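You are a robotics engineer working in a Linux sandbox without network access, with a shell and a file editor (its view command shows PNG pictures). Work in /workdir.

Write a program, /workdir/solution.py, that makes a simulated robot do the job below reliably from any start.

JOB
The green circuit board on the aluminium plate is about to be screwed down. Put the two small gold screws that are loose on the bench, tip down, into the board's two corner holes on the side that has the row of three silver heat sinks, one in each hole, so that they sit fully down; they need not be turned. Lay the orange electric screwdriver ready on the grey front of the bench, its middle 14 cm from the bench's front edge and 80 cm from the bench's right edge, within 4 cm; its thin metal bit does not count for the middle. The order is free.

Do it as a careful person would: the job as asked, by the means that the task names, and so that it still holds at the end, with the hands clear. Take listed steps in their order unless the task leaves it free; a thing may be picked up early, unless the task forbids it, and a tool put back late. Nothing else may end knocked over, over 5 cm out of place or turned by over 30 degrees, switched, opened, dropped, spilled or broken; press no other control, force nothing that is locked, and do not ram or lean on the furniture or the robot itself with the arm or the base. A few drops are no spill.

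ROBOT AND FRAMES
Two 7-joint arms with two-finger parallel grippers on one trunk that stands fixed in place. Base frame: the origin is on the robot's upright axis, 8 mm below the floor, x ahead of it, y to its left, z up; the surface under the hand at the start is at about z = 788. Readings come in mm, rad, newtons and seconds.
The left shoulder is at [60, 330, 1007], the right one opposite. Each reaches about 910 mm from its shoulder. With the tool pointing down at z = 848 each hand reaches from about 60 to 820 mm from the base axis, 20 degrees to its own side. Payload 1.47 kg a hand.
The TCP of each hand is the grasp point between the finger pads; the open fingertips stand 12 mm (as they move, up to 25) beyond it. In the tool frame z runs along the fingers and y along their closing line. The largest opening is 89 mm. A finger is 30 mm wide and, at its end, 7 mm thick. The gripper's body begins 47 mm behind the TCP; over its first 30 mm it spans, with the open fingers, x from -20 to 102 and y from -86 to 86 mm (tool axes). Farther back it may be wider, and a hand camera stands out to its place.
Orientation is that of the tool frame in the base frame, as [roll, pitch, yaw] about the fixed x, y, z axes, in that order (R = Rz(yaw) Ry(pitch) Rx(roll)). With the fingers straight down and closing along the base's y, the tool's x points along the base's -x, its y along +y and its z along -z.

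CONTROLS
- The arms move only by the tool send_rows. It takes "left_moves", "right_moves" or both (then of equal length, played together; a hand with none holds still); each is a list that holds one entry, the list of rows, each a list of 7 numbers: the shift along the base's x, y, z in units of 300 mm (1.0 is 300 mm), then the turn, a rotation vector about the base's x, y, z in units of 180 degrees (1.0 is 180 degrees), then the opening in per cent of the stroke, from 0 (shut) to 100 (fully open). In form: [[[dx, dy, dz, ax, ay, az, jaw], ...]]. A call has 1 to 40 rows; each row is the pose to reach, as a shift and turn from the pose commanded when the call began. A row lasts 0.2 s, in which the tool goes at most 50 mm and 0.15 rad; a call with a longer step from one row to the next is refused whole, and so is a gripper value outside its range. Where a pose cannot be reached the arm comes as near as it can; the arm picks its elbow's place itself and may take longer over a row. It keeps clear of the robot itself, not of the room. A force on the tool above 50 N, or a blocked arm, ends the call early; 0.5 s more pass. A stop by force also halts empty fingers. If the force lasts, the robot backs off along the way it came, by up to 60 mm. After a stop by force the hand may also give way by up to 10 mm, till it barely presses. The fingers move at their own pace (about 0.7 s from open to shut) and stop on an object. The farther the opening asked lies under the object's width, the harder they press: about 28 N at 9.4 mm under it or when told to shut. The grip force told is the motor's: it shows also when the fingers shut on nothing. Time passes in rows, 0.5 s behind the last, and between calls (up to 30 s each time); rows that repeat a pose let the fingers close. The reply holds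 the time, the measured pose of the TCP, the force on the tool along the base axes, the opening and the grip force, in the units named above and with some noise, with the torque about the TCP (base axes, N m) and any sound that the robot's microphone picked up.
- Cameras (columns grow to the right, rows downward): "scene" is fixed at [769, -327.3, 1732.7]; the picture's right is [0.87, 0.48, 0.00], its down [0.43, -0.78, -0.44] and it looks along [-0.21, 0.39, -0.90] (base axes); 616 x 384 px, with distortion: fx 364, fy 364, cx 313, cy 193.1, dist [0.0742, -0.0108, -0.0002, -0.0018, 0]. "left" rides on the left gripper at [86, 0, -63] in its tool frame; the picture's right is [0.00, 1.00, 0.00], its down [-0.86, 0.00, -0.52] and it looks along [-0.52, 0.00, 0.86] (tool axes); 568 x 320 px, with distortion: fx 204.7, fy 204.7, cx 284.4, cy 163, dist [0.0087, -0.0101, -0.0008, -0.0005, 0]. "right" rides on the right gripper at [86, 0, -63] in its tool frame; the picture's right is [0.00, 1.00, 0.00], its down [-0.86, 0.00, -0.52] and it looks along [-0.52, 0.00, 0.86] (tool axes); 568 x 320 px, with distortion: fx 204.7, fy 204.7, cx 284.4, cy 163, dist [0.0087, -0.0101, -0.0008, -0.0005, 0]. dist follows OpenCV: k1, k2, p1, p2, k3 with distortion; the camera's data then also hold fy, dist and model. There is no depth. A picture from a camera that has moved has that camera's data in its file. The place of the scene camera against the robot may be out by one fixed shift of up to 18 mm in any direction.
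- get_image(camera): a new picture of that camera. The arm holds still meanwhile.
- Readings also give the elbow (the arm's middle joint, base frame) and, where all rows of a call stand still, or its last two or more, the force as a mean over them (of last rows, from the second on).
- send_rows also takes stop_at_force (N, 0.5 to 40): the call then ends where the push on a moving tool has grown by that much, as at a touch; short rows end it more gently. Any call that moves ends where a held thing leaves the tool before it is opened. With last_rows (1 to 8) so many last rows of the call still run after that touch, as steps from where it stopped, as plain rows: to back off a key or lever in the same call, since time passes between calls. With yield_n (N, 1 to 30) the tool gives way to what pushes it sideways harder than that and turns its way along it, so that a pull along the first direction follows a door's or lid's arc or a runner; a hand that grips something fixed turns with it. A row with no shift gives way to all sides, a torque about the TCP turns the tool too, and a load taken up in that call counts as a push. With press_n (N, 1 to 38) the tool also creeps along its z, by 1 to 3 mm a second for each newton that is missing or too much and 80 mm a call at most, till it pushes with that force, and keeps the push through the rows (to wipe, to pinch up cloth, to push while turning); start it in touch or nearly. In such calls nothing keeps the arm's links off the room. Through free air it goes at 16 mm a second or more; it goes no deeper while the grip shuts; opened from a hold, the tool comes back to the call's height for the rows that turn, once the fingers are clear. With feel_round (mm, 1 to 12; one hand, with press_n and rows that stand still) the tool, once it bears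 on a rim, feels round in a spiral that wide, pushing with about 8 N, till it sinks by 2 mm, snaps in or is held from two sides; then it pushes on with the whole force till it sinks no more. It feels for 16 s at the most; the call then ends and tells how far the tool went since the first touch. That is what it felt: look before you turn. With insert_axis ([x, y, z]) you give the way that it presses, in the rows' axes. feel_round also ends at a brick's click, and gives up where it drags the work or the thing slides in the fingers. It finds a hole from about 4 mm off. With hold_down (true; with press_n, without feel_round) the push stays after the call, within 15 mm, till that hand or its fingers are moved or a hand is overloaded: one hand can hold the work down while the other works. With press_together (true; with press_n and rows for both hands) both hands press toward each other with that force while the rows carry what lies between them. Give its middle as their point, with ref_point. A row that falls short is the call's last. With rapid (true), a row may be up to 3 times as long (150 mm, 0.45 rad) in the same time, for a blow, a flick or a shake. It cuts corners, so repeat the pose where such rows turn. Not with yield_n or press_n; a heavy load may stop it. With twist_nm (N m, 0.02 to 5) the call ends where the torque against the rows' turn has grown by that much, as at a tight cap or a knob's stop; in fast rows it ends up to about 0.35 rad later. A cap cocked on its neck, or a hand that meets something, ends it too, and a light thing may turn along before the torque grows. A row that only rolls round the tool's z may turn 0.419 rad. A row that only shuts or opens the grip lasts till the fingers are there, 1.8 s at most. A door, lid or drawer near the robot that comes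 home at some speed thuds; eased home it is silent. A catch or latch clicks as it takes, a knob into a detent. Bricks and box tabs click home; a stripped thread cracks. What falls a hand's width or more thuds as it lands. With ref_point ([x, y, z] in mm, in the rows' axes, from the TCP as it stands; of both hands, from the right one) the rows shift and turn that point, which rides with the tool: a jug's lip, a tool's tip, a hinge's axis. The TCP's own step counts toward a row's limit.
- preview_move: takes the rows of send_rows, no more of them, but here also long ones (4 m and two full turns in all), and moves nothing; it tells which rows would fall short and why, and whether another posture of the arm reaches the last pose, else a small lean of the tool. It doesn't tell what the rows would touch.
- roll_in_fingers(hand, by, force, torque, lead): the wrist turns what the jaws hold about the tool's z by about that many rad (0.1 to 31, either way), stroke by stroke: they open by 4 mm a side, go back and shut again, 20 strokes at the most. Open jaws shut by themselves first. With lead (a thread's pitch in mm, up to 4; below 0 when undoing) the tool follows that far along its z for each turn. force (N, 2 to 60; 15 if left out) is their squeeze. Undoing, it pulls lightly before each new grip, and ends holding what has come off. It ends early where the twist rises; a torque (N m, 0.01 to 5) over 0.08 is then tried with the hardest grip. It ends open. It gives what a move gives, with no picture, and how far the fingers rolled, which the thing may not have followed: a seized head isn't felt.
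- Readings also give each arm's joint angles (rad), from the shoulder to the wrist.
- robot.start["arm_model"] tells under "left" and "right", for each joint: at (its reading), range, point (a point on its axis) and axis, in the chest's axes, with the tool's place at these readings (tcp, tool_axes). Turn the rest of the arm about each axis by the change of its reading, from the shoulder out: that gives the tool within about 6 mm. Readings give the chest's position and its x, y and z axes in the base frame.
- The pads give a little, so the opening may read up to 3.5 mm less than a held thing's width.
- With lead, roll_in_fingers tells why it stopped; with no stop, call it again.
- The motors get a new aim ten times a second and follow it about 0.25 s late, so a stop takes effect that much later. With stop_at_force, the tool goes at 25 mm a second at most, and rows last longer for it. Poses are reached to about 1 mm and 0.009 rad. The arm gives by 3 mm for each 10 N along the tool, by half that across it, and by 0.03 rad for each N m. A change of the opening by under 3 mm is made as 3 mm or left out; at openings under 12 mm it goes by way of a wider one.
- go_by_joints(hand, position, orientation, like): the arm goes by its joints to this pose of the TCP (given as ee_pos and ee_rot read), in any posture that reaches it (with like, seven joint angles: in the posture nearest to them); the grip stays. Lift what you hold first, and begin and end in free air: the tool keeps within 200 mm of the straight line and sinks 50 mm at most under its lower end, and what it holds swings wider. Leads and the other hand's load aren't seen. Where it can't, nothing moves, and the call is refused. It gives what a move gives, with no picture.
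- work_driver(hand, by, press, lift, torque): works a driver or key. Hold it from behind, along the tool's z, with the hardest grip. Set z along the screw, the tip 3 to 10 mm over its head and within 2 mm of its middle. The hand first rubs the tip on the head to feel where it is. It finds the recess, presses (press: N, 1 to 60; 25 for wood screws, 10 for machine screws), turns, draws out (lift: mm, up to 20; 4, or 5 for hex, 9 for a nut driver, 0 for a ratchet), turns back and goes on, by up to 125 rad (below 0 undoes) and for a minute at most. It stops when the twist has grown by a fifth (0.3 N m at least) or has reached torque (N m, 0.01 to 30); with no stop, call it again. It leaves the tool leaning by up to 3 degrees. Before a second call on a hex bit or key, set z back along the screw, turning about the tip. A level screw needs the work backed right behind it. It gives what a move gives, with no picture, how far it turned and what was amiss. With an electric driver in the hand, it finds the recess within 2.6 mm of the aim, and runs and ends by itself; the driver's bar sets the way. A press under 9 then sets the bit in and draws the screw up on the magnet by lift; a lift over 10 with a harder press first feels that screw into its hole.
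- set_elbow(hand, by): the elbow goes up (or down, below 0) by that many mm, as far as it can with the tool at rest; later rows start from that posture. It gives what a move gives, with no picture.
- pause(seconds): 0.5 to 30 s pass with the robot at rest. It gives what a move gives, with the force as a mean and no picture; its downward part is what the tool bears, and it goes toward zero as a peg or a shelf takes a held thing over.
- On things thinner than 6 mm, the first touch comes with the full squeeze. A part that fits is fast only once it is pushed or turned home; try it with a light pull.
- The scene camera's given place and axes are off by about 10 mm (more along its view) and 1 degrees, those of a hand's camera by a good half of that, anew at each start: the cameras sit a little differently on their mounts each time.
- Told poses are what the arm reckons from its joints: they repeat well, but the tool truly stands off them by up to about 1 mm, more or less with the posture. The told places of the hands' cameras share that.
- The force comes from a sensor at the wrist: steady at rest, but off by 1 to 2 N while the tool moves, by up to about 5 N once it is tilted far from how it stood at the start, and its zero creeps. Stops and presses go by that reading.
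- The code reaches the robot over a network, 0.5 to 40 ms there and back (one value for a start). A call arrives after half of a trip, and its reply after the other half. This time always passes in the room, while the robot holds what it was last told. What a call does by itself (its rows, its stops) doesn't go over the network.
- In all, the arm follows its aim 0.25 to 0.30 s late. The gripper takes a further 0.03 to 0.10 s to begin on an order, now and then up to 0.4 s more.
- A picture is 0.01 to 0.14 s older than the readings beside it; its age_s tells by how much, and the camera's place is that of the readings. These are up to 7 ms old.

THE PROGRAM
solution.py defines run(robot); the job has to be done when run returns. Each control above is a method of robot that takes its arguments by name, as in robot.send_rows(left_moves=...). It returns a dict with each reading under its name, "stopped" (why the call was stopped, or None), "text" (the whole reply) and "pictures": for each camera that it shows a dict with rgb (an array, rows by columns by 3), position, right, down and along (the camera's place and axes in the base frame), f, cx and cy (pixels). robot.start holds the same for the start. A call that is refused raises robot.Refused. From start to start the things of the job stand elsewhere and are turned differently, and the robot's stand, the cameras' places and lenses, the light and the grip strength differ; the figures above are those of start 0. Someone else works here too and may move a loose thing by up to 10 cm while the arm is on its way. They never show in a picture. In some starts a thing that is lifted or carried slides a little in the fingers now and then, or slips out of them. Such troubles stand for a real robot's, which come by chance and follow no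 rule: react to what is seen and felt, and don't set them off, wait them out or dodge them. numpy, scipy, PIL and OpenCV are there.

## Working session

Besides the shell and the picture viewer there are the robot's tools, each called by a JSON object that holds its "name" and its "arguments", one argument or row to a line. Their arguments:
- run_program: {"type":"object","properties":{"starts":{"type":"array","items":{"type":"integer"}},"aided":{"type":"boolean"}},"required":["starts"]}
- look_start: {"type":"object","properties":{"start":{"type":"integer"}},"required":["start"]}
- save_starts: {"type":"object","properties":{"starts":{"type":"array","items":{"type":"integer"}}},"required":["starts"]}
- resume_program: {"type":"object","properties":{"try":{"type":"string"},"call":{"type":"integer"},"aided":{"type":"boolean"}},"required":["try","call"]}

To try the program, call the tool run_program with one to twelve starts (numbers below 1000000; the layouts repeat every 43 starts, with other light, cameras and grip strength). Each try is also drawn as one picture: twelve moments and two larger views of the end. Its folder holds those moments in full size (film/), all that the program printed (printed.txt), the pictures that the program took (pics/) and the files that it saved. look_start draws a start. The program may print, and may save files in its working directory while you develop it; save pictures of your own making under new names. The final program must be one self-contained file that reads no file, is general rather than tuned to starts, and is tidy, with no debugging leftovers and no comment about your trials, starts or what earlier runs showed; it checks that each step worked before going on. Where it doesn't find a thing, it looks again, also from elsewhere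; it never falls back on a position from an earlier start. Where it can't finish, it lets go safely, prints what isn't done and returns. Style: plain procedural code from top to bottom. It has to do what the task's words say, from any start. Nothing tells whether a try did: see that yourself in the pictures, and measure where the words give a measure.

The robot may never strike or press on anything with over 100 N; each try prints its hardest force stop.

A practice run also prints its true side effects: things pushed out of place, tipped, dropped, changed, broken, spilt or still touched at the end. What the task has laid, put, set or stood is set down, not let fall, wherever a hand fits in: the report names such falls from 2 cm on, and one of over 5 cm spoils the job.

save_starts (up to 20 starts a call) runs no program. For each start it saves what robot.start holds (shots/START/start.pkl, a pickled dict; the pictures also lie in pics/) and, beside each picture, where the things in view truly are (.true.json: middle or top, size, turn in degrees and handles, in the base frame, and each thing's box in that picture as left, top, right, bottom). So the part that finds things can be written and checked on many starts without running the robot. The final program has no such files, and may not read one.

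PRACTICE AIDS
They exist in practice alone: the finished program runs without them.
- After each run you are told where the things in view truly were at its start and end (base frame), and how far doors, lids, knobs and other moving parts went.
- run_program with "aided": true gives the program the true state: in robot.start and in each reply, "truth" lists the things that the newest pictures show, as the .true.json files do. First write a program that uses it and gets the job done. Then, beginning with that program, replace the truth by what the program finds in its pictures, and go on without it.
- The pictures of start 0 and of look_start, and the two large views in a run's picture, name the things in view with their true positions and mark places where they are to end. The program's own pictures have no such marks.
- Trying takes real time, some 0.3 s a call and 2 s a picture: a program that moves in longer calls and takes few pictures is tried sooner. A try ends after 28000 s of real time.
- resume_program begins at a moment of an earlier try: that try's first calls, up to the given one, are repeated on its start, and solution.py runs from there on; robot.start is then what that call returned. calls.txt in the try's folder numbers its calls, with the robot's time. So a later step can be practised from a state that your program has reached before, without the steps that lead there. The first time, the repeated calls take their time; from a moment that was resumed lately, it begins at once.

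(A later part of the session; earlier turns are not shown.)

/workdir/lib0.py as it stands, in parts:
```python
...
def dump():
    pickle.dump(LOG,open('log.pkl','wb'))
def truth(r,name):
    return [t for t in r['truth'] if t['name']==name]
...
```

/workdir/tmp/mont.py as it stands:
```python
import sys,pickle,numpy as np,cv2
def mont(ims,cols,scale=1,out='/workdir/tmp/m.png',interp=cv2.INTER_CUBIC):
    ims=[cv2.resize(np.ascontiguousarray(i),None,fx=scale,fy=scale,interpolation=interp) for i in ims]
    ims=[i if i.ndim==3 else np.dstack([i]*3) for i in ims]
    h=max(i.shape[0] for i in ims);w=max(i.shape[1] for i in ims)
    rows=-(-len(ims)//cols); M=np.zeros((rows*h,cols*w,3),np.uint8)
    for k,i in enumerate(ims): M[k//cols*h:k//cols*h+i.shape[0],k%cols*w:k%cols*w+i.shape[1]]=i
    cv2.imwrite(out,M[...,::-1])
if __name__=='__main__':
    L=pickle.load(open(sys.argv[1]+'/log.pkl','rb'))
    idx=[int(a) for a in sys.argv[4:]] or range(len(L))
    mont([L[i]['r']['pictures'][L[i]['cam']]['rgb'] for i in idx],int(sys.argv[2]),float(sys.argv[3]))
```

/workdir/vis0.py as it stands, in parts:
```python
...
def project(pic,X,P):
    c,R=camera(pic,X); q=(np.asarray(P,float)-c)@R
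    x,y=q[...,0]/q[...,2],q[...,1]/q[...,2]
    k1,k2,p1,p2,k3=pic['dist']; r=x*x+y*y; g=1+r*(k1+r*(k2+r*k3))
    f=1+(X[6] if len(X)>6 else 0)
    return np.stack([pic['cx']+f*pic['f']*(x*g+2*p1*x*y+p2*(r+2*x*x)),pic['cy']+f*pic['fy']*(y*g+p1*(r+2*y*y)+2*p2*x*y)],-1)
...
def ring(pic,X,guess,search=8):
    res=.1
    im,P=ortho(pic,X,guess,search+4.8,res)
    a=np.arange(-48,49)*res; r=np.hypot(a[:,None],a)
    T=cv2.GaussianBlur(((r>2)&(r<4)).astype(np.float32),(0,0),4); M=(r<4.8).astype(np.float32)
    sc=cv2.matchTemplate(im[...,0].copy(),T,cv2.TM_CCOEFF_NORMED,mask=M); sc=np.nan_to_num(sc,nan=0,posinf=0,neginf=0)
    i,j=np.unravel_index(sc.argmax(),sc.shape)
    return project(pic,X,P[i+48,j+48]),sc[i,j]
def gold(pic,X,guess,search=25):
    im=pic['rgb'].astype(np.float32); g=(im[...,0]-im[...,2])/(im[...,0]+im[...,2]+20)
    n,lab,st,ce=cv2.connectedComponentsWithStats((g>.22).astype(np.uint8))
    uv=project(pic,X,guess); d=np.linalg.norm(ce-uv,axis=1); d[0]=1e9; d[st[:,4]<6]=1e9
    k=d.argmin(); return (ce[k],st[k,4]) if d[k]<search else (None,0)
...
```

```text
truly, at the start (base frame, mm): near left screw hole top [621.0, 102.0, 796.0], turned -89.0 degrees; near right screw hole top [634.0, -65.0, 796.0], turned -89.0 degrees; electric screwdriver middle [578.0, -342.0, 809.0], turned -118.0 degrees; grey bench front top [388.0, 159.0, 787.0], turned -89.0 degrees; direction switch middle [577.0, -337.0, 833.0], slid to 0.0 (shut 0.0, open 9.0); torque ring middle [622.0, -251.0, 809.0], turned to -0.0 degrees (shut -60.0, open 60.0); screwdriver trigger middle [619.0, -310.0, 809.0], turned to -0.0 degrees (shut 0.0, open 6.0); screwdriver bit middle [641.0, -214.0, 809.0], turned to -0.0 degrees (shut 0.0, open 360.0); air screwdriver bit middle [710.0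, -203.0, 795.0], turned to 0.0 degrees (shut 0.0, open 360.0); bright blue parts bin middle [568.0, 407.0, 810.0], turned -91.0 degrees
truly, at the end (base frame, mm): board screw middle [427.0, 190.0, 785.0], turned -89.0 degrees; near left screw hole top [621.0, 102.0, 796.0], turned -89.0 degrees; near right screw hole top [634.0, -65.0, 796.0], turned -89.0 degrees; electric screwdriver middle [578.0, -342.0, 809.0], turned -118.0 degrees; grey bench front top [388.0, 159.0, 787.0], turned -89.0 degrees; direction switch middle [577.0, -337.0, 833.0], slid to 0.0 (shut 0.0, open 9.0); screwdriver trigger middle [619.0, -310.0, 809.0], turned to -0.0 degrees (shut 0.0, open 6.0); torque ring middle [622.0, -251.0, 809.0], turned to -0.0 degrees (shut -60.0, open 60.0); screwdriver bit middle [641.0, -214.0, 809.0], turned to -0.0 degrees (shut 0.0, open 360.0); air screwdriver bit middle [710.0, -203.0, 795.0], turned to 0.0 degrees (shut 0.0, open 360.0); air screwdriver middle [808.0, -197.0, 795.0], turned 4.0 degrees; wired front panel middle [847.0, -447.0, 803.0], turned -76.0 degrees; aluminium chassis plate middle [720.0, 1.0, 834.0], turned -86.0 degrees; coiled air hose middle [861.0, -304.0, 1046.0]; bright blue parts bin middle [568.0, 407.0, 810.0], turned -91.0 degrees; choke lead middle [855.0, -106.0, 837.0]
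truly, parts that move: direction switch slides from 0 (shut) to 9 (open) mm: 0 at the start, 0 to 0 on the way, 0 at the end; torque ring turns from -60 (shut) to 60 (open) degrees: -0 at the start, -0 to -0 on the way, -0 at the end; screwdriver trigger turns from 0 (shut) to 6 (open) degrees: -0 at the start, -0 to -0 on the way, -0 at the end; screwdriver bit turns from 0 (shut) to 360 (open) degrees: -0 at the start, -0 to -0 on the way, -0 at the end; air screwdriver bit turns from 0 (shut) to 360 (open) degrees: 0 at the start, 0 to 0 on the way, 0 at the end; air screwdriver lever turns from 0 (shut) to 6 (open) degrees: -0 at the start, -0 to -0 on the way, -0 at the end
[7.0, 7.0, 13.0], 'yaw': -89.0, 'tilt': 0, 'foot_top_z': [779.0, 792.0]}, {'name': 'near left screw hole', 'top': [621.0, 102.0, 796.0], 'size': [5.0, 5.0], 'yaw': -89.0}, {'name': 'near right screw hole', 'top': [634.0, -65.0, 796.0], 'size': [5.0, 5.0], 'yaw': -89.0}, {'name': 'electric screwdriver', 'centre': [578.0, -342.0, 809.0], 'size': [240.0, 50.0, 44.0], 'yaw': -118.0, 'tilt': 0, 'foot_top_z': [787.0, 831.0]}, {'name': 'grey bench front', 'top': [388.0, 159.0, 787.0], 'size': [800.0, 240.0], 'yaw': -89.0}, {'name': 'direction switch', 'centre': [577.0, -337.0, 833.0], 'handles': [[577.0, -337.0, 835.0]], 'moves': 'slides', 'axis': [-0.46, -0.89, 0.0], 'now': 0.0, 'shut_open': [0.0, 9.0]}, {'name': 'screwdriver trigger', 'centre': [619.0, -310.0, 809.0], 'handles': [[629.0, -296.0, 809.0]], 'moves': 'turns', 'axis': [0.0, 0.0, 1.0], 'pivot': [606.0, -333.0, 809.0], 'now': -0.0, 'shut_open': [0.0, 6.0]}, {'name': 'torque ring', 'centre': [622.0, -251.0, 809.0], 'handles': [[622.0, -251.0, 809.0]], 'moves': 'turns', 'axis': [-0.46, -0.89, 0.0], 'pivot': [622.0, -251.0, 809.0], 'now': -0.0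, 'shut_open': [-60.0, 60.0]}, {'name': 'screwdriver bit', 'centre': [641.0, -214.0, 809.0], 'moves': 'turns', 'axis': [0.46, 0.89, 0.0], 'pivot': [638.0, -220.0, 809.0], 'now': -0.0, 'shut_open': [0.0, 360.0]}, {'name': 'air screwdriver bit', 'centre': [710.0, -203.0, 795.0], 'moves': 'turns', 'axis': [-1.0, -0.06, 0.0], 'pivot': [721.0, -202.0, 795.0], 'now': 0.0, 'shut_open': [0.0, 360.0]}, {'name': 'air screwdriver', 'centre': [808.0, -197.0, 795.0], 'size': [158.0, 17.0, 17.0], 'yaw': 4.0, 'tilt': 0, 'foot_top_z': [787.0, 803.0]}, {'name': 'wired front panel', 'centre': [847.0, -447.0, 803.0], 'size': [210.0, 98.0, 33.0], 'yaw': -76.0, 'tilt': 0, 'foot_top_z': [786.0, 819.0]}, {'name': 'aluminium chassis plate', 'centre': [720.0, 1.0, 834.0], 'size': [381.0, 236.0, 95.0], 'yaw': -86.0, 'tilt': 0, 'foot_top_z': [787.0, 882.0]}, {'name': 'coiled air hose', 'centre': [861.0, -304.0, 1046.0], 'corners': [[904.0, -163.0, 821.0], [866.0, -141.0, 816.0], [844.0, -387.0, 1418.0], [875.0, -387.0, 1404.0]], 'top_z': 1492.0}, {'name': 'bright blue parts bin', 'centre': [568.0, 407.0, 810.0], 'size': [118.0, 60.0, 46.0], 'yaw': -91.0, 'tilt': 0, 'foot_top_z': [787.0, 833.0]}, {'name': 'choke lead', 'centre': [855.0, -106.0, 837.0], 'corners': [[929.0, -104.0, 867.0], [929.0, -104.0, 867.0], [778.0, -117.0, 817.0], [778.0, -117.0, 817.0]], 'top_z': 867.0}], 'pictures': {}}

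start 9: the program ran to its end; ended at 51 s after 43 calls; force stops 0; side effects: none; picture: runs/006_start9/film.png
truly, at the start (base frame, mm): near left screw hole top [713.0, 174.0, 786.0], turned -87.0 degrees; near right screw hole top [730.0, 8.0, 786.0], turned -87.0 degrees; electric screwdriver middle [653.0, -230.0, 798.0], turned -168.0 degrees; grey bench front top [477.0, 224.0, 776.0], turned -87.0 degrees; direction switch middle [656.0, -226.0, 823.0], slid to 0.0 (shut 0.0, open 9.0); screwdriver trigger middle [704.0, -243.0, 798.0], turned to -0.0 degrees (shut 0.0, open 6.0); torque ring middle [752.0, -207.0, 798.0], turned to 0.0 degrees (shut -60.0, open 60.0); screwdriver bit middle [792.0, -199.0, 798.0], turned to -0.0 degrees (shut 0.0, open 360.0); bright blue parts bin middle [650.0, 478.0, 799.0], turned -89.0 degrees; air screwdriver bit middle [811.0, -128.0, 785.0], turned to 0.0 degrees (shut 0.0, open 360.0)
truly, at the end (base frame, mm): board screw middle [516.0, 256.0, 775.0], turned -87.0 degrees; near left screw hole top [713.0, 174.0, 786.0], turned -87.0 degrees; near right screw hole top [730.0, 8.0, 786.0], turned -87.0 degrees; electric screwdriver middle [653.0, -230.0, 798.0], turned -168.0 degrees; grey bench front top [477.0, 224.0, 776.0], turned -87.0 degrees; direction switch middle [656.0, -226.0, 823.0], slid to 0.0 (shut 0.0, open 9.0); screwdriver trigger middle [704.0, -243.0, 798.0], turned to -0.0 degrees (shut 0.0, open 6.0); torque ring middle [752.0, -207.0, 798.0], turned to 0.0 degrees (shut -60.0, open 60.0); screwdriver bit middle [792.0, -199.0, 798.0], turned to -0.0 degrees (shut 0.0, open 360.0); air screwdriver bit middle [811.0, -128.0, 785.0], turned to 0.0 degrees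 (shut 0.0, open 360.0); air screwdriver middle [909.0, -118.0, 785.0], turned 6.0 degrees; aluminium chassis plate middle [814.0, 76.0, 824.0], turned -84.0 degrees; wired front panel middle [955.0, -367.0, 793.0], turned -74.0 degrees; screwdriver cord middle [758.0, -553.0, 782.0]; black panel lead middle [985.0, -264.0, 783.0]; power board middle [793.0, 99.0, 816.0], turned -84.0 degrees
truly, parts that move: direction switch slides from 0 (shut) to 9 (open) mm: 0 at the start, 0 to 0 on the way, 0 at the end; screwdriver trigger turns from 0 (shut) to 6 (open) degrees: -0 at the start, -0 to -0 on the way, -0 at the end; torque ring turns from -60 (shut) to 60 (open) degrees: 0 at the start, 0 to 0 on the way, 0 at the end; screwdriver bit turns from 0 (shut) to 360 (open) degrees: -0 at the start, -0 to -0 on the way, -0 at the end; air screwdriver bit turns from 0 (shut) to 360 (open) degrees: 0 at the start, 0 to 0 on the way, 0 at the end; air screwdriver lever turns from 0 (shut) to 6 (open) degrees: -0 at the start, -0 to -0 on the way, -0 at the end
], 'size': [7.0, 7.0, 13.0], 'yaw': -87.0, 'tilt': 0, 'foot_top_z': [769.0, 782.0]}, {'name': 'near left screw hole', 'top': [713.0, 174.0, 786.0], 'size': [5.0, 5.0], 'yaw': -87.0}, {'name': 'near right screw hole', 'top': [730.0, 8.0, 786.0], 'size': [5.0, 5.0], 'yaw': -87.0}, {'name': 'electric screwdriver', 'centre': [653.0, -230.0, 798.0], 'size': [240.0, 50.0, 44.0], 'yaw': -168.0, 'tilt': 0, 'foot_top_z': [776.0, 820.0]}, {'name': 'grey bench front', 'top': [477.0, 224.0, 776.0], 'size': [800.0, 240.0], 'yaw': -87.0}, {'name': 'direction switch', 'centre': [656.0, -226.0, 823.0], 'handles': [[656.0, -226.0, 825.0]], 'moves': 'slides', 'axis': [-0.98, -0.2, 0.0], 'now': 0.0, 'shut_open': [0.0, 9.0]}, {'name':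 'screwdriver trigger', 'centre': [704.0, -243.0, 798.0], 'handles': [[721.0, -241.0, 798.0]], 'moves': 'turns', 'axis': [0.0, 0.0, 1.0], 'pivot': [678.0, -247.0, 798.0], 'now': -0.0, 'shut_open': [0.0, 6.0]}, {'name': 'torque ring', 'centre': [752.0, -207.0, 798.0], 'handles': [[752.0, -207.0, 798.0]], 'moves': 'turns', 'axis': [-0.98, -0.2, 0.0], 'pivot': [752.0, -207.0, 798.0], 'now': 0.0, 'shut_open': [-60.0, 60.0]}, {'name': 'screwdriver bit', 'centre': [792.0, -199.0, 798.0], 'moves': 'turns', 'axis': [0.98, 0.2, 0.0], 'pivot': [786.0, -200.0, 798.0], 'now': -0.0, 'shut_open': [0.0, 360.0]}, {'name': 'air screwdriver bit', 'centre': [811.0, -128.0, 785.0], 'moves': 'turns', 'axis': [-1.0, -0.1, 0.0], 'pivot': [822.0, -126.0, 785.0], 'now': 0.0, 'shut_open': [0.0, 360.0]}, {'name': 'air screwdriver', 'centre': [909.0, -118.0, 785.0], 'size': [158.0, 17.0, 17.0], 'yaw': 6.0, 'tilt': 0, 'foot_top_z': [776.0, 793.0]}, {'name': 'aluminium chassis plate', 'centre': [814.0, 76.0, 824.0], 'size': [381.0, 236.0, 95.0], 'yaw': -84.0, 'tilt': 0, 'foot_top_z': [776.0, 871.0]}, {'name': 'wired front panel', 'centre': [955.0, -367.0, 793.0], 'size': [210.0, 98.0, 33.0], 'yaw': -74.0, 'tilt': 0, 'foot_top_z': [776.0, 809.0]}, {'name': 'screwdriver cord', 'centre': [758.0, -553.0, 782.0], 'corners': [[1120.0, -664.0, 803.0], [536.0, -251.0, 798.0], [462.0, -381.0, 779.0], [971.0, -755.0, 779.0]], 'top_z': 817.0}, {'name': 'black panel lead', 'centre': [985.0, -264.0, 783.0], 'corners': [[1030.0, -316.0, 790.0], [941.0, -210.0, 779.0], [904.0, -212.0, 779.0], [992.0, -339.0, 792.0]], 'top_z': 796.0}, {'name': 'power board', 'centre': [793.0, 99.0, 816.0], 'size': [180.0, 156.0, 61.0], 'yaw': -84.0, 'tilt': 0, 'foot_top_z': [785.0, 846.0]}], 'pictures': {}}

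start 10: the program ran to its end; ended at 44 s after 43 calls; force stops 0; side effects: none; picture: runs/006_start10/film.png
truly, at the start (base frame, mm): board screw middle [502.0, 256.0, 772.0], turned -88.0 degrees; near left screw hole top [697.0, 170.0, 783.0], turned -88.0 degrees; near right screw hole top [712.0, 4.0, 783.0], turned -88.0 degrees; electric screwdriver middle [707.0, -267.0, 796.0], turned -85.0 degrees; grey bench front top [463.0, 224.0, 774.0], turned -88.0 degrees; screwdriver bit middle [692.0, -125.0, 796.0], turned to -0.0 degrees (shut 0.0, open 360.0); torque ring middle [695.0, -167.0, 796.0], turned to -0.0 degrees (shut -60.0, open 60.0); direction switch middle [703.0, -263.0, 820.0], slid to 0.0 (shut 0.0, open 9.0); screwdriver trigger middle [725.0, -218.0, 796.0], turned to -0.0 degrees (shut 0.0, open 6.0); power board middle [777.0, 93.0, 813.0], turned -85.0 degrees; air screwdriver bit middle [791.0, -133.0, 782.0], turned to 0.0 degrees (shut 0.0, open 360.0); bright blue parts bin middle [640.0, 475.0, 797.0], turned -90.0 degrees; aluminium chassis plate middle [798.0, 71.0, 821.0], turned -85.0 degrees
truly, at the end (base frame, mm): board screw middle [502.0, 256.0, 772.0], turned -88.0 degrees; near left screw hole top [697.0, 170.0, 783.0], turned -88.0 degrees; near right screw hole top [712.0, 4.0, 783.0], turned -88.0 degrees; electric screwdriver middle [707.0, -267.0, 796.0], turned -85.0 degrees; grey bench front top [463.0, 224.0, 774.0], turned -88.0 degrees; direction switch middle [703.0, -263.0, 820.0], slid to 0.0 (shut 0.0, open 9.0); screwdriver trigger middle [725.0, -218.0, 796.0], turned to -0.0 degrees (shut 0.0, open 6.0); torque ring middle [695.0, -167.0, 796.0], turned to -0.0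 degrees (shut -60.0, open 60.0); screwdriver bit middle [692.0, -125.0, 796.0], turned to -0.0 degrees (shut 0.0, open 360.0); air screwdriver bit middle [791.0, -133.0, 782.0], turned to 0.0 degrees (shut 0.0, open 360.0); small panel lug middle [869.0, -222.0, 776.0], turned -168.0 degrees; air screwdriver middle [889.0, -125.0, 782.0], turned 5.0 degrees; sensor lead middle [865.0, -90.0, 789.0]; sensor lead middle [865.0, -86.0, 789.0]; air screwdriver lever middle [905.0, -124.0, 796.0], turned to -0.0 degrees (shut 0.0, open 6.0); wired front panel middle [931.0, -375.0, 790.0], turned -75.0 degrees
truly, parts that move: screwdriver bit turns from 0 (shut) to 360 (open) degrees: -0 at the start, -0 to -0 on the way, -0 at the end; torque ring turns from -60 (shut) to 60 (open) degrees: -0 at the start, -0 to -0 on the way, -0 at the end; direction switch slides from 0 (shut) to 9 (open) mm: 0 at the start, 0 to 0 on the way, 0 at the end; screwdriver trigger turns from 0 (shut) to 6 (open) degrees: -0 at the start, -0 to -0 on the way, -0 at the end; air screwdriver bit turns from 0 (shut) to 360 (open) degrees: 0 at the start, 0 to 0 on the way, 0 at the end; air screwdriver lever turns from 0 (shut) to 6 (open) degrees: -0 at the start, -0 to -0 on the way, -0 at the end
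 0, 'foot_top_z': [766.0, 779.0]}, {'name': 'near left screw hole', 'top': [697.0, 170.0, 783.0], 'size': [5.0, 5.0], 'yaw': -88.0}, {'name': 'near right screw hole', 'top': [712.0, 4.0, 783.0], 'size': [5.0, 5.0], 'yaw': -88.0}, {'name': 'electric screwdriver', 'centre': [707.0, -267.0, 796.0], 'size': [240.0, 50.0, 44.0], 'yaw': -85.0, 'tilt': 0, 'foot_top_z': [774.0, 818.0]}, {'name': 'grey bench front', 'top': [463.0, 224.0, 774.0], 'size': [800.0, 240.0], 'yaw': -88.0}, {'name': 'direction switch', 'centre': [703.0, -263.0, 820.0], 'handles': [[703.0, -263.0, 822.0]], 'moves': 'slides', 'axis': [0.09, -1.0, 0.0], 'now': 0.0, 'shut_open': [0.0, 9.0]}, {'name': 'screwdriver trigger', 'centre': [725.0, -218.0, 796.0], 'handles': [[725.0, -201.0, 796.0]], 'moves': 'turns', 'axis': [0.0, 0.0, 1.0], 'pivot': [726.0, -244.0, 796.0], 'now': -0.0, 'shut_open': [0.0, 6.0]}, {'name': 'torque ring', 'centre': [695.0, -167.0, 796.0], 'handles': [[695.0, -167.0, 796.0]], 'moves': 'turns', 'axis': [0.09, -1.0, 0.0], 'pivot': [695.0, -167.0, 796.0], 'now': -0.0, 'shut_open': [-60.0, 60.0]}, {'name': 'screwdriver bit', 'centre': [692.0, -125.0, 796.0], 'moves': 'turns', 'axis': [-0.09, 1.0, 0.0], 'pivot': [692.0, -132.0, 796.0], 'now': -0.0, 'shut_open': [0.0, 360.0]}, {'name': 'air screwdriver bit', 'centre': [791.0, -133.0, 782.0], 'moves': 'turns', 'axis': [-1.0, -0.08, 0.0], 'pivot': [802.0, -132.0, 782.0], 'now': 0.0, 'shut_open': [0.0, 360.0]}, {'name': 'small panel lug', 'centre': [869.0, -222.0, 776.0], 'size': [27.0, 10.0, 5.0], 'yaw': -168.0, 'tilt': 1, 'foot_top_z': [773.0, 779.0]}, {'name': 'air screwdriver', 'centre': [889.0, -125.0, 782.0], 'size': [158.0, 17.0, 17.0], 'yaw': 5.0, 'tilt': 0, 'foot_top_z': [774.0, 790.0]}, {'name': 'sensor lead', 'centre': [865.0, -90.0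, 789.0], 'corners': [[914.0, -86.0, 788.0], [816.0, -78.0, 793.0], [816.0, -78.0, 793.0], [914.0, -86.0, 788.0]], 'top_z': 793.0}, {'name': 'sensor lead', 'centre': [865.0, -86.0, 789.0], 'corners': [[914.0, -83.0, 788.0], [816.0, -74.0, 793.0], [816.0, -74.0, 793.0], [914.0, -83.0, 788.0]], 'top_z': 793.0}, {'name': 'air screwdriver lever', 'centre': [905.0, -124.0, 796.0], 'handles': [[892.0, -125.0, 796.0]], 'moves': 'turns', 'axis': [0.08, -1.0, 0.0], 'pivot': [922.0, -123.0, 794.0], 'now': -0.0, 'shut_open': [0.0, 6.0]}, {'name': 'wired front panel', 'centre': [931.0, -375.0, 790.0], 'size': [210.0, 98.0, 33.0], 'yaw': -75.0, 'tilt': 0, 'foot_top_z': [773.0, 806.0]}], 'pictures': {}}

start 11: the program ran to its end; ended at 50 s after 43 calls; force stops 0; side effects: none; picture: runs/006_start11/film.png
truly, at the start (base frame, mm): near left screw hole top [724.0, 84.0, 788.0], turned -91.0 degrees; near right screw hole top [729.0, -83.0, 788.0], turned -91.0 degrees; electric screwdriver middle [699.0, -343.0, 800.0], turned -57.0 degrees; grey bench front top [493.0, 151.0, 778.0], turned -91.0 degrees; screwdriver bit middle [618.0, -226.0, 800.0], turned to -0.0 degrees (shut 0.0, open 360.0); torque ring middle [641.0, -260.0, 800.0], turned to -0.0 degrees (shut -60.0, open 60.0); direction switch middle [694.0, -341.0, 824.0], slid to 0.0 (shut 0.0, open 9.0); screwdriver trigger middle [692.0, -291.0, 800.0], turned to -0.0 degrees (shut 0.0, open 6.0); power board middle [799.0, 3.0, 818.0], turned -88.0 degrees; air screwdriver bit middle [800.0, -224.0, 787.0], turned to 0.0 degrees (shut 0.0, open 360.0); bright blue parts bin middle [683.0, 392.0, 801.0], turned -93.0 degrees
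truly, at the end (base frame, mm): board screw middle [533.0, 181.0, 777.0], turned -91.0 degrees; near left screw hole top [724.0, 84.0, 788.0], turned -91.0 degrees; near right screw hole top [729.0, -83.0, 788.0], turned -91.0 degrees; electric screwdriver middle [699.0, -343.0, 800.0], turned -57.0 degrees; grey bench front top [493.0, 151.0, 778.0], turned -91.0 degrees; direction switch middle [694.0, -341.0, 824.0], slid to 0.0 (shut 0.0, open 9.0); screwdriver trigger middle [692.0, -291.0, 800.0], turned to -0.0 degrees (shut 0.0, open 6.0); torque ring middle [641.0, -260.0, 800.0], turned to -0.0 degrees (shut -60.0, open 60.0); screwdriver bit middle [618.0, -226.0, 800.0], turned to -0.0 degrees (shut 0.0, open 360.0); air screwdriver bit middle [800.0, -224.0, 787.0], turned to 0.0 degrees (shut 0.0, open 360.0); small panel lug middle [873.0, -317.0, 781.0], turned -172.0 degrees; air screwdriver middle [898.0, -222.0, 787.0], turned 1.0 degrees; sensor lead middle [876.0, -185.0, 794.0]; sensor lead middle [876.0, -181.0, 794.0]; air screwdriver lever middle [914.0, -221.0, 800.0], turned to -0.0 degrees (shut 0.0, open 6.0); wired front panel middle [926.0, -473.0, 794.0], turned -78.0 degrees
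truly, parts that move: screwdriver bit turns from 0 (shut) to 360 (open) degrees: -0 at the start, -0 to -0 on the way, -0 at the end; torque ring turns from -60 (shut) to 60 (open) degrees: -0 at the start, -0 to -0 on the way, -0 at the end; direction switch slides from 0 (shut) to 9 (open) mm: 0 at the start, 0 to 0 on the way, 0 at the end; screwdriver trigger turns from 0 (shut) to 6 (open) degrees: -0 at the start, -0 to -0 on the way, -0 at the end; air screwdriver bit turns from 0 (shut) to 360 (open) degrees: 0 at the start, 0 to 0 on the way, 0 at the end; air screwdriver lever turns from 0 (shut) to 6 (open) degrees: -0 at the start, -0 to -0 on the way, -0 at the end
z': [770.0, 783.0]}, {'name': 'near left screw hole', 'top': [724.0, 84.0, 788.0], 'size': [5.0, 5.0], 'yaw': -91.0}, {'name': 'near right screw hole', 'top': [729.0, -83.0, 788.0], 'size': [5.0, 5.0], 'yaw': -91.0}, {'name': 'electric screwdriver', 'centre': [699.0, -343.0, 800.0], 'size': [240.0, 50.0, 44.0], 'yaw': -57.0, 'tilt': 0, 'foot_top_z': [778.0, 822.0]}, {'name': 'grey bench front', 'top': [493.0, 151.0, 778.0], 'size': [800.0, 240.0], 'yaw': -91.0}, {'name': 'direction switch', 'centre': [694.0, -341.0, 824.0], 'handles': [[694.0, -341.0, 827.0]], 'moves': 'slides', 'axis': [0.55, -0.83, 0.0], 'now': 0.0, 'shut_open': [0.0, 9.0]}, {'name': 'screwdriver trigger', 'centre': [692.0, -291.0, 800.0], 'handles': [[684.0, -276.0, 800.0]], 'moves': 'turns', 'axis': [0.0, 0.0, 1.0], 'pivot': [705.0, -314.0, 800.0], 'now': -0.0, 'shut_open': [0.0, 6.0]}, {'name': 'torque ring', 'centre': [641.0, -260.0, 800.0], 'handles': [[641.0, -260.0, 800.0]], 'moves': 'turns', 'axis': [0.55, -0.83, 0.0], 'pivot': [641.0, -260.0, 800.0], 'now': -0.0, 'shut_open': [-60.0, 60.0]}, {'name': 'screwdriver bit',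 'centre': [618.0, -226.0, 800.0], 'moves': 'turns', 'axis': [-0.55, 0.83, 0.0], 'pivot': [622.0, -231.0, 800.0], 'now': -0.0, 'shut_open': [0.0, 360.0]}, {'name': 'air screwdriver bit', 'centre': [800.0, -224.0, 787.0], 'moves': 'turns', 'axis': [-1.0, -0.02, 0.0], 'pivot': [811.0, -224.0, 787.0], 'now': 0.0, 'shut_open': [0.0, 360.0]}, {'name': 'small panel lug', 'centre': [873.0, -317.0, 781.0], 'size': [27.0, 10.0, 5.0], 'yaw': -172.0, 'tilt': 1, 'foot_top_z': [778.0, 783.0]}, {'name': 'air screwdriver', 'centre': [898.0, -222.0, 787.0], 'size': [158.0, 17.0, 17.0], 'yaw': 1.0, 'tilt': 0, 'foot_top_z': [778.0, 795.0]}, {'name': 'sensor lead', 'centre': [876.0, -185.0, 794.0], 'corners': [[925.0, -184.0, 793.0], [828.0, -170.0, 798.0], [828.0, -170.0, 798.0], [925.0, -184.0, 793.0]], 'top_z': 798.0}, {'name': 'sensor lead', 'centre': [876.0, -181.0, 794.0], 'corners': [[925.0, -181.0, 793.0], [828.0, -166.0, 798.0], [828.0, -166.0, 798.0], [925.0, -181.0, 793.0]], 'top_z': 798.0}, {'name': 'air screwdriver lever', 'centre': [914.0, -221.0, 800.0], 'handles': [[901.0, -222.0, 801.0]], 'moves': 'turns', 'axis': [0.02, -1.0, 0.0], 'pivot': [931.0, -221.0, 799.0], 'now': -0.0, 'shut_open': [0.0, 6.0]}, {'name': 'wired front panel', 'centre': [926.0, -473.0, 794.0], 'size': [210.0, 98.0, 33.0], 'yaw': -78.0, 'tilt': 0, 'foot_top_z': [778.0, 811.0]}], 'pictures': {}}
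```

```bash
cd /workdir; tail -1 runs/006_start0/printed.txt | cut -c1-700; grep -h "^joints" runs/006_start{0,3,7}/printed.txt; grep "^move" runs/006_start*/printed.txt | python3 -c "
import sys,re
for l in sys.stdin:
    e=[float(x) for x in re.search(r'err \[(.*?)\]',l).group(1).split()]
    if max(map(abs,e))>3 or 'None' not in l: print(l[9:130])
"; for i in 3 9; do grep -h "^\[" runs/006_start$i/printed.txt; done
cat > tmp/a.py <<'E'
import sys; sys.path.insert(0,'tmp')
from mont import *
ims=[]
for s,idx in [(2,(0,14,15)),(4,(7,14,16)),(9,(0,14,17)),(7,(7,14,5))]:
    L=pickle.load(open(f'runs/006_start{s}/log.pkl','rb'))
    ims+=[L[i]['r']['pictures'][L[i]['cam']]['rgb'] for i in idx]
mont(ims,3,1)
E
python3 tmp/a.py
```

```text
{'stopped': None, 'text': 'right hand would fall short: row 2 (row 2: joint 1 at its end (1 is at the shoulder); short by 120.0 mm and 0.0 rad; no clear posture reaches the last pose from here)', 'right hand would fall short': 'row 2 (row 2: joint 1 at its end (1 is at the shoulder); short by 120.0 mm and 0.0 rad; no clear posture reaches the last pose from here)', 'truth': [{'name': 'board screw', 'centre': [522.0, 302.0, 786.0], 'size': [7.0, 7.0, 13.0], 'yaw': -94.0, 'tilt': 0, 'foot_top_z': [780.0, 793.0]}, {'name': 'near left screw hole', 'top': [707.0, 196.0, 797.0], 'size': [5.0, 5.0], 'yaw': -94.0}, {'name': 'near right screw hole', 'top': [704.0, 29.0, 797.0], 'size': [5.0, 5.0], 'y
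joints right [330.1, -449.9, 1060.0] [0.967, -1.134, -0.749, 2.262, -0.691, 1.817, -2.147] [-52.0, -555.7, 1166.0] None 1.9
joints left [330.6, 449.0, 1060.5] [0.97, -1.133, -0.749, 2.258, -0.689, 1.819, -2.145] [-51.0, 556.1, 1166.0] None 4.2
joints right [330.2, -450.5, 1059.6] [0.967, -1.136, -0.752, 2.26, -0.691, 1.817, -2.15] [-51.8, -556.0, 1165.0] None 2.2
joints left [329.9, 450.5, 1059.9] [0.958, -1.129, -0.749, 2.26, -0.686, 1.812, -2.155] [-54.0, 553.9, 1166.9] None 8.3
joints right [330.4, -450.2, 1059.3] [0.965, -1.138, -0.749, 2.264, -0.693, 1.813, -2.147] [-53.0, -555.9, 1165.0] None 2.0
joints left [329.7, 450.1, 1060.5] [0.962, -1.131, -0.749, 2.26, -0.686, 1.815, -2.152] [-53.1, 554.0, 1166.0] None 7.5
start0/printed.txt:move right [ 400. -650. 1060.] err [-45.7 135.    0.2] [-0.007  0.002  0.126] F [0.0, 0.1, 0.2] w 88.9
start10/printed.txt:move right [ 400. -650. 1060.] err [-41.7 124.2  -0.9] [-0.004  0.009  0.112] F [-0.1, 0.2, -0.2] w 8
start3/printed.txt:move right [650.  202.5 917. ] err [-28.1 -15.7  11.5] [-0.001  0.051 -0.011] F [-0.2, 0.3, -0.1] w 13
start3/printed.txt:move right [692. 150. 897.] err [-47.1  23.1  21.4] [ 0.002  0.032 -0.011] F [-0.2, 0.2, -0.1] w 13.6 
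start3/printed.txt:move right [662. 120. 847.] err [-19.4  23.4   6. ] [ 0.001 -0.041  0.002] F [-0.2, -0.1, -0.4] w 13.6
start7/printed.txt:move right [ 400. -650. 1060.] err [-40.7 124.1   0.1] [-0.005  0.007  0.119] F [0.2, 0.0, -0.2] w 88.
start9/printed.txt:move right [ 400. -650. 1060.] err [-41.6 123.7  -0.3] [-0.005  0.004  0.117] F [0.1, -0.3, -0.4] w 88
[2.222, -0.747, -2.063, 1.826, -0.834, 0.953, -2.545]
[0.82, 1.253, -0.468, 0.476, 0.363, 1.323, -2.618]
[2.761, -0.635, -2.189, 1.515, -0.532, 1.274, -0.131]
[2.672, -0.909, -2.178, 1.496, -0.876, 1.068, -2.403]
[0.815, 1.084, -0.737, 0.977, 0.651, 1.164, -3.002]
[2.651, -0.398, -2.382, 1.759, -0.307, 1.105, 0.162]
```

View /workdir/tmp/m.png

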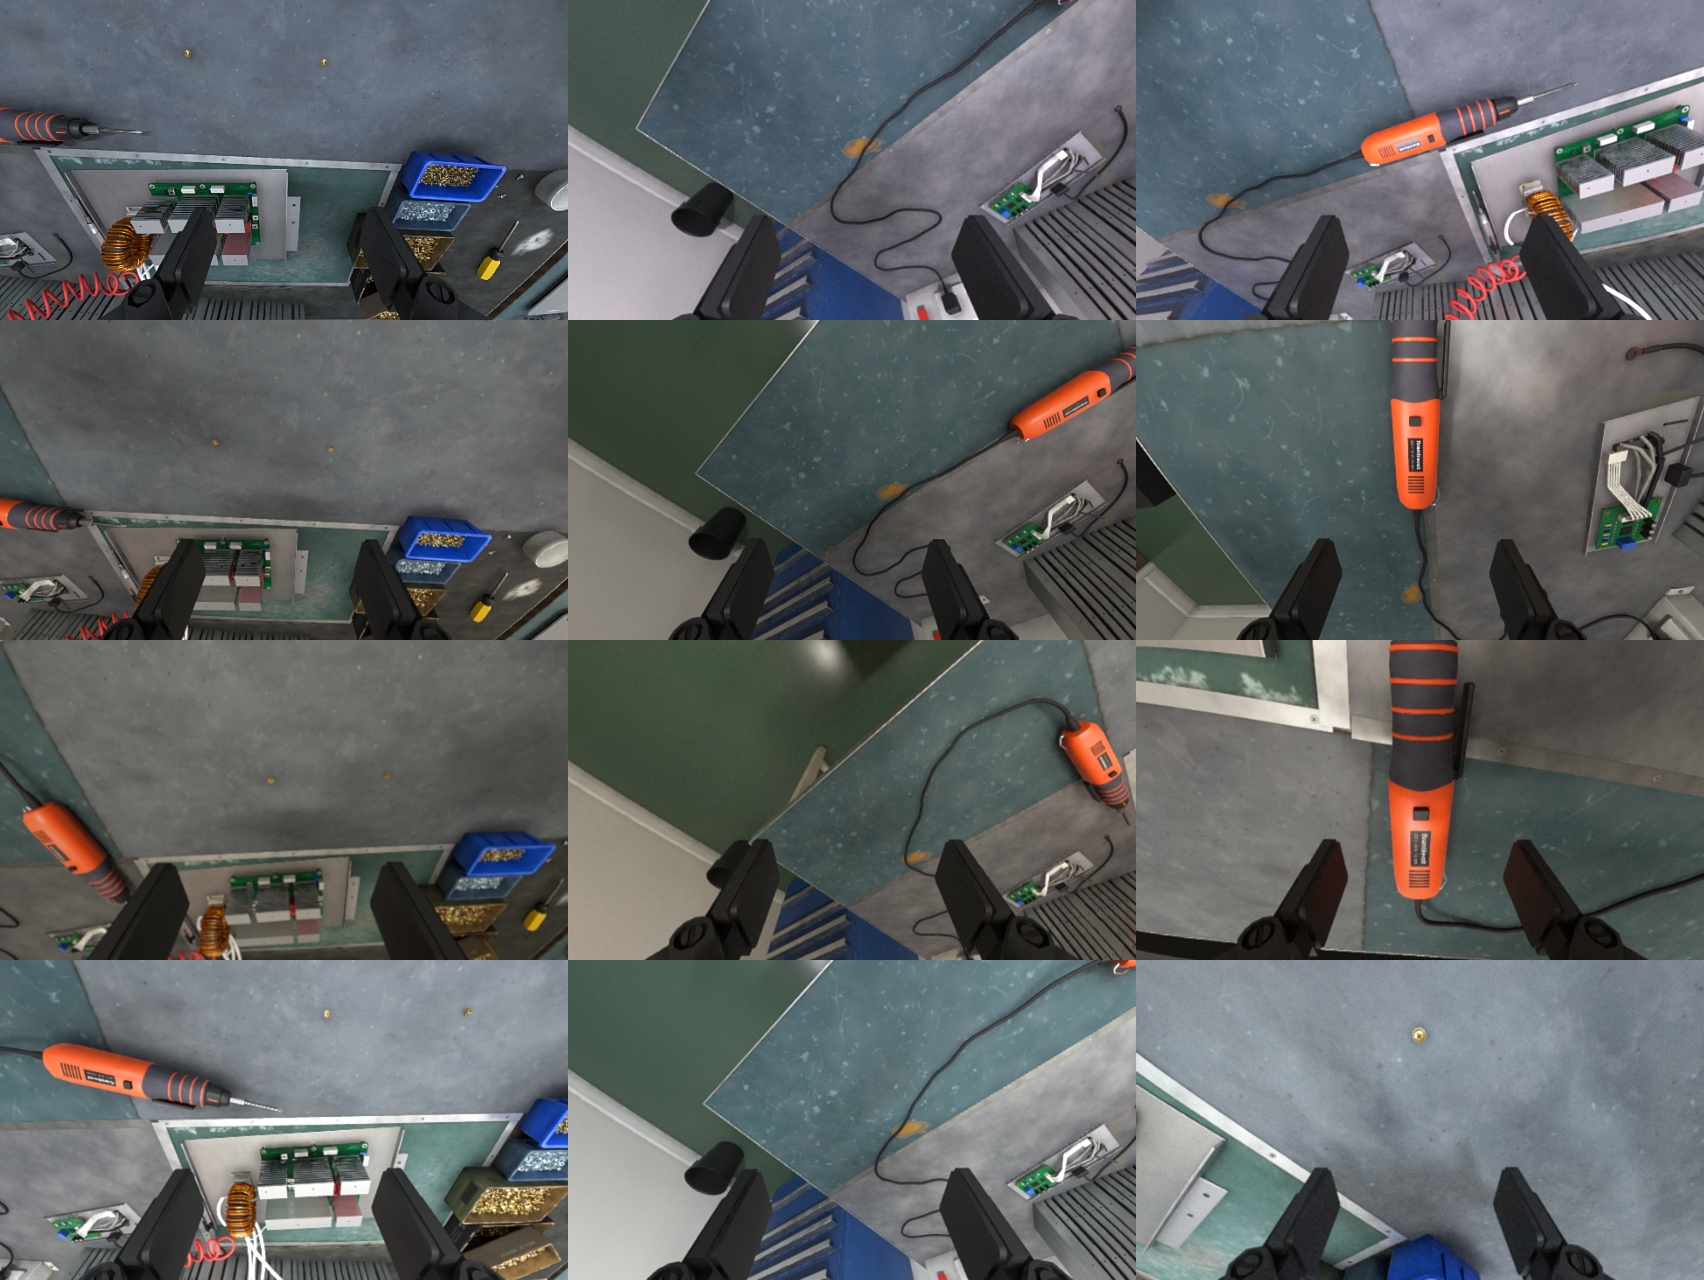

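```bash
cd /workdir; cat > tmp/fing.py <<'E'
def fingertips(pic):
    g=cv2.cvtColor(pic['rgb'],cv2.COLOR_RGB2GRAY).astype(np.float32)
    top=150
    sm=cv2.GaussianBlur(g,(0,0),1)
    return g,sm
def tip_pixel(pic,guess):
    grey=pic['rgb'].astype(np.float32).mean(2)
    u,v=np.round(guess).astype(int); u0,v0=u-40,v-35
    win=grey[v0:v+40,u0:u+41]
    dark,light=np.percentile(win,8),np.median(win[:15])
    n,lab,st,_=cv2.connectedComponentsWithStats((win<(dark+light)/2).astype(np.uint8))
    k=1+st[1:,4].argmax(); row=st[k,1]
    col=int(round(np.nonzero(lab[row+1]==k)[0].mean()))
    patch=grey[v0+row-4:v0+row+5,u0+col-10:u0+col+11]
    light=np.median(patch[:2]); dark=np.median(patch[7:,9:12])
    cover=(light-patch)/(light-dark)
    vv=v0+row+4.5-cover[:,8:13].mean(1).sum()
    line=(light-cv2.getRectSubPix(grey,(21,1),(float(u0+col),float(vv+1.2)))[0])/(light-dark)
    w=np.clip(line-.25,0,.5)
    return np.array([u0+col+(w*np.arange(-10,11)).sum()/w.sum(),vv]),light,dark
E
cat > tmp/a.py <<'E'
import sys; sys.path.insert(0,'tmp')
from mont import *
exec(open('lib0.py').read());exec(open('vis0.py').read());exec(open('tmp/fing.py').read())
np.set_printoptions(precision=3,suppress=True,linewidth=200)
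L=pickle.load(open(f'runs/006_start0/log.pkl','rb'))
for l in L: print(l['tag'],l['cam'],l['last'][l['cam']+'_joint angles'],l['last'][l['cam']+'_elbow'])
ALL=[];ims=[]
for s in range(12):
    L=pickle.load(open(f'runs/006_start{s}/log.pkl','rb'))
    r=L[0]['r']
    hl=np.array(truth(r,'near left screw hole')[0]['top']); hr=np.array(truth(r,'near right screw hole')[0]['top'])
    o=np.array(truth(r,'grey bench front')[0]['top'])
    d=hr-o; yaw=np.arctan2(d[1],d[0])-np.arctan2(-231,239); B=Rot.from_euler('z',yaw).as_matrix()
    for hand,i0,sc in (('left',0,o+B@[40,30,3]),('right',7,o+B@[40,-140,3])):
        pics=[l['r']['pictures'][hand] for l in L[i0:i0+7]]
        pts=np.array([hl,hr,(hl+hr)/2,sc]);obs=[];X=np.zeros(6)
        for i in (1,2,3,4):
            for k in range(3):
                uv,q=ring(pics[i],X,pts[k],12)
                if q>.8: obs.append((pics[i],k,uv))
        for i in (5,6):
            uv,a=gold(pics[i],X,sc,40)
            if uv is not None: obs.append((pics[i],3,uv))
        F=[]
        for i in (5,6):
            l=L[i0+i]['last'];P=np.array(l[hand+'_ee_pos']);R=Rot.from_euler('xyz',l[hand+'_ee_rot']).as_matrix();w=l[hand+'_width']
            for sg in (-1,1):
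                uv,li,da=tip_pixel(pics[i],project(pics[i],X,P+R@[15,sg*(w/2+4.5),12 if w>50 else 24.7]))
                F.append((pics[i],P,R,w,sg,uv))
                if s%3==0:
                    c=cv2.resize(cv2.getRectSubPix(np.ascontiguousarray(pics[i]['rgb']),(25,25),tuple(map(float,uv))),None,fx=7,fy=7,interpolation=cv2.INTER_CUBIC); c[86:89,86:89]=(255,0,0); ims.append(c)
        ALL.append((s,hand,obs,pts,F))
pickle.dump(ALL,open('tmp/cal.pkl','wb'))
mont(ims,8)
E
python3 tmp/a.py
```

```text
survey left [2.187, -0.426, -1.492, 1.92, -0.438, 1.281, -2.307] [171.0, 394.9, 1276.0]
board left [2.639, -0.726, -2.084, 1.658, -0.953, 0.909, -2.339] [269.0, 392.9, 1209.0]
board left [2.576, -0.812, -2.103, 1.599, -0.981, 0.885, -2.438] [279.1, 415.0, 1188.9]
board left [2.576, -0.742, -2.075, 1.789, -0.953, 0.89, -2.311] [267.1, 407.0, 1205.9]
board left [2.583, -0.89, -2.129, 1.541, -0.866, 1.068, -2.56] [291.0, 421.9, 1169.8]
open left [2.121, -0.496, -2.086, 2.039, -0.552, 0.918, -1.908] [184.0, 444.9, 1252.1]
shut left [2.094, -0.45, -2.03, 2.147, -0.541, 0.859, -1.852] [175.2, 435.0, 1260.8]
survey right [1.443, 0.637, -0.967, 1.323, 0.513, 1.443, -2.635] [128.0, -139.1, 1225.0]
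board right [1.063, 1.061, -0.916, 0.948, 0.623, 1.107, -2.679] [227.9, -112.9, 1122.0]
board right [1.012, 1.035, -0.881, 1.066, 0.634, 1.0, -2.786] [237.0, -123.2, 1128.2]
board right [1.154, 1.005, -0.88, 1.189, 0.635, 1.04, -2.724] [205.0, -103.8, 1136.0]
board right [0.937, 1.044, -0.82, 1.075, 0.688, 1.168, -2.869] [251.9, -134.0, 1122.8]
open right [1.285, 0.932, -0.941, 1.346, 0.763, 1.239, -1.941] [172.0, -99.0, 1156.9]
shut right [1.347, 0.96, -0.944, 1.337, 0.78, 1.232, -1.881] [158.2, -88.0, 1150.2]
corner right [2.482, 0.45, -3.06, 2.204, 0.03, 1.384, -3.058] [-1.1, -277.0, 1294.1]
driver right [2.538, 0.365, -2.512, 2.178, 0.223, 1.269, -2.817] [24.0, -268.0, 1296.0]
driver right [2.55, -0.288, -2.372, 1.848, -0.223, 1.093, -1.216] [179.1, -366.2, 1277.2]
driver right [2.621, -0.44, -2.368, 1.899, -0.372, 0.955, -1.061] [215.8, -377.1, 1255.9]
```

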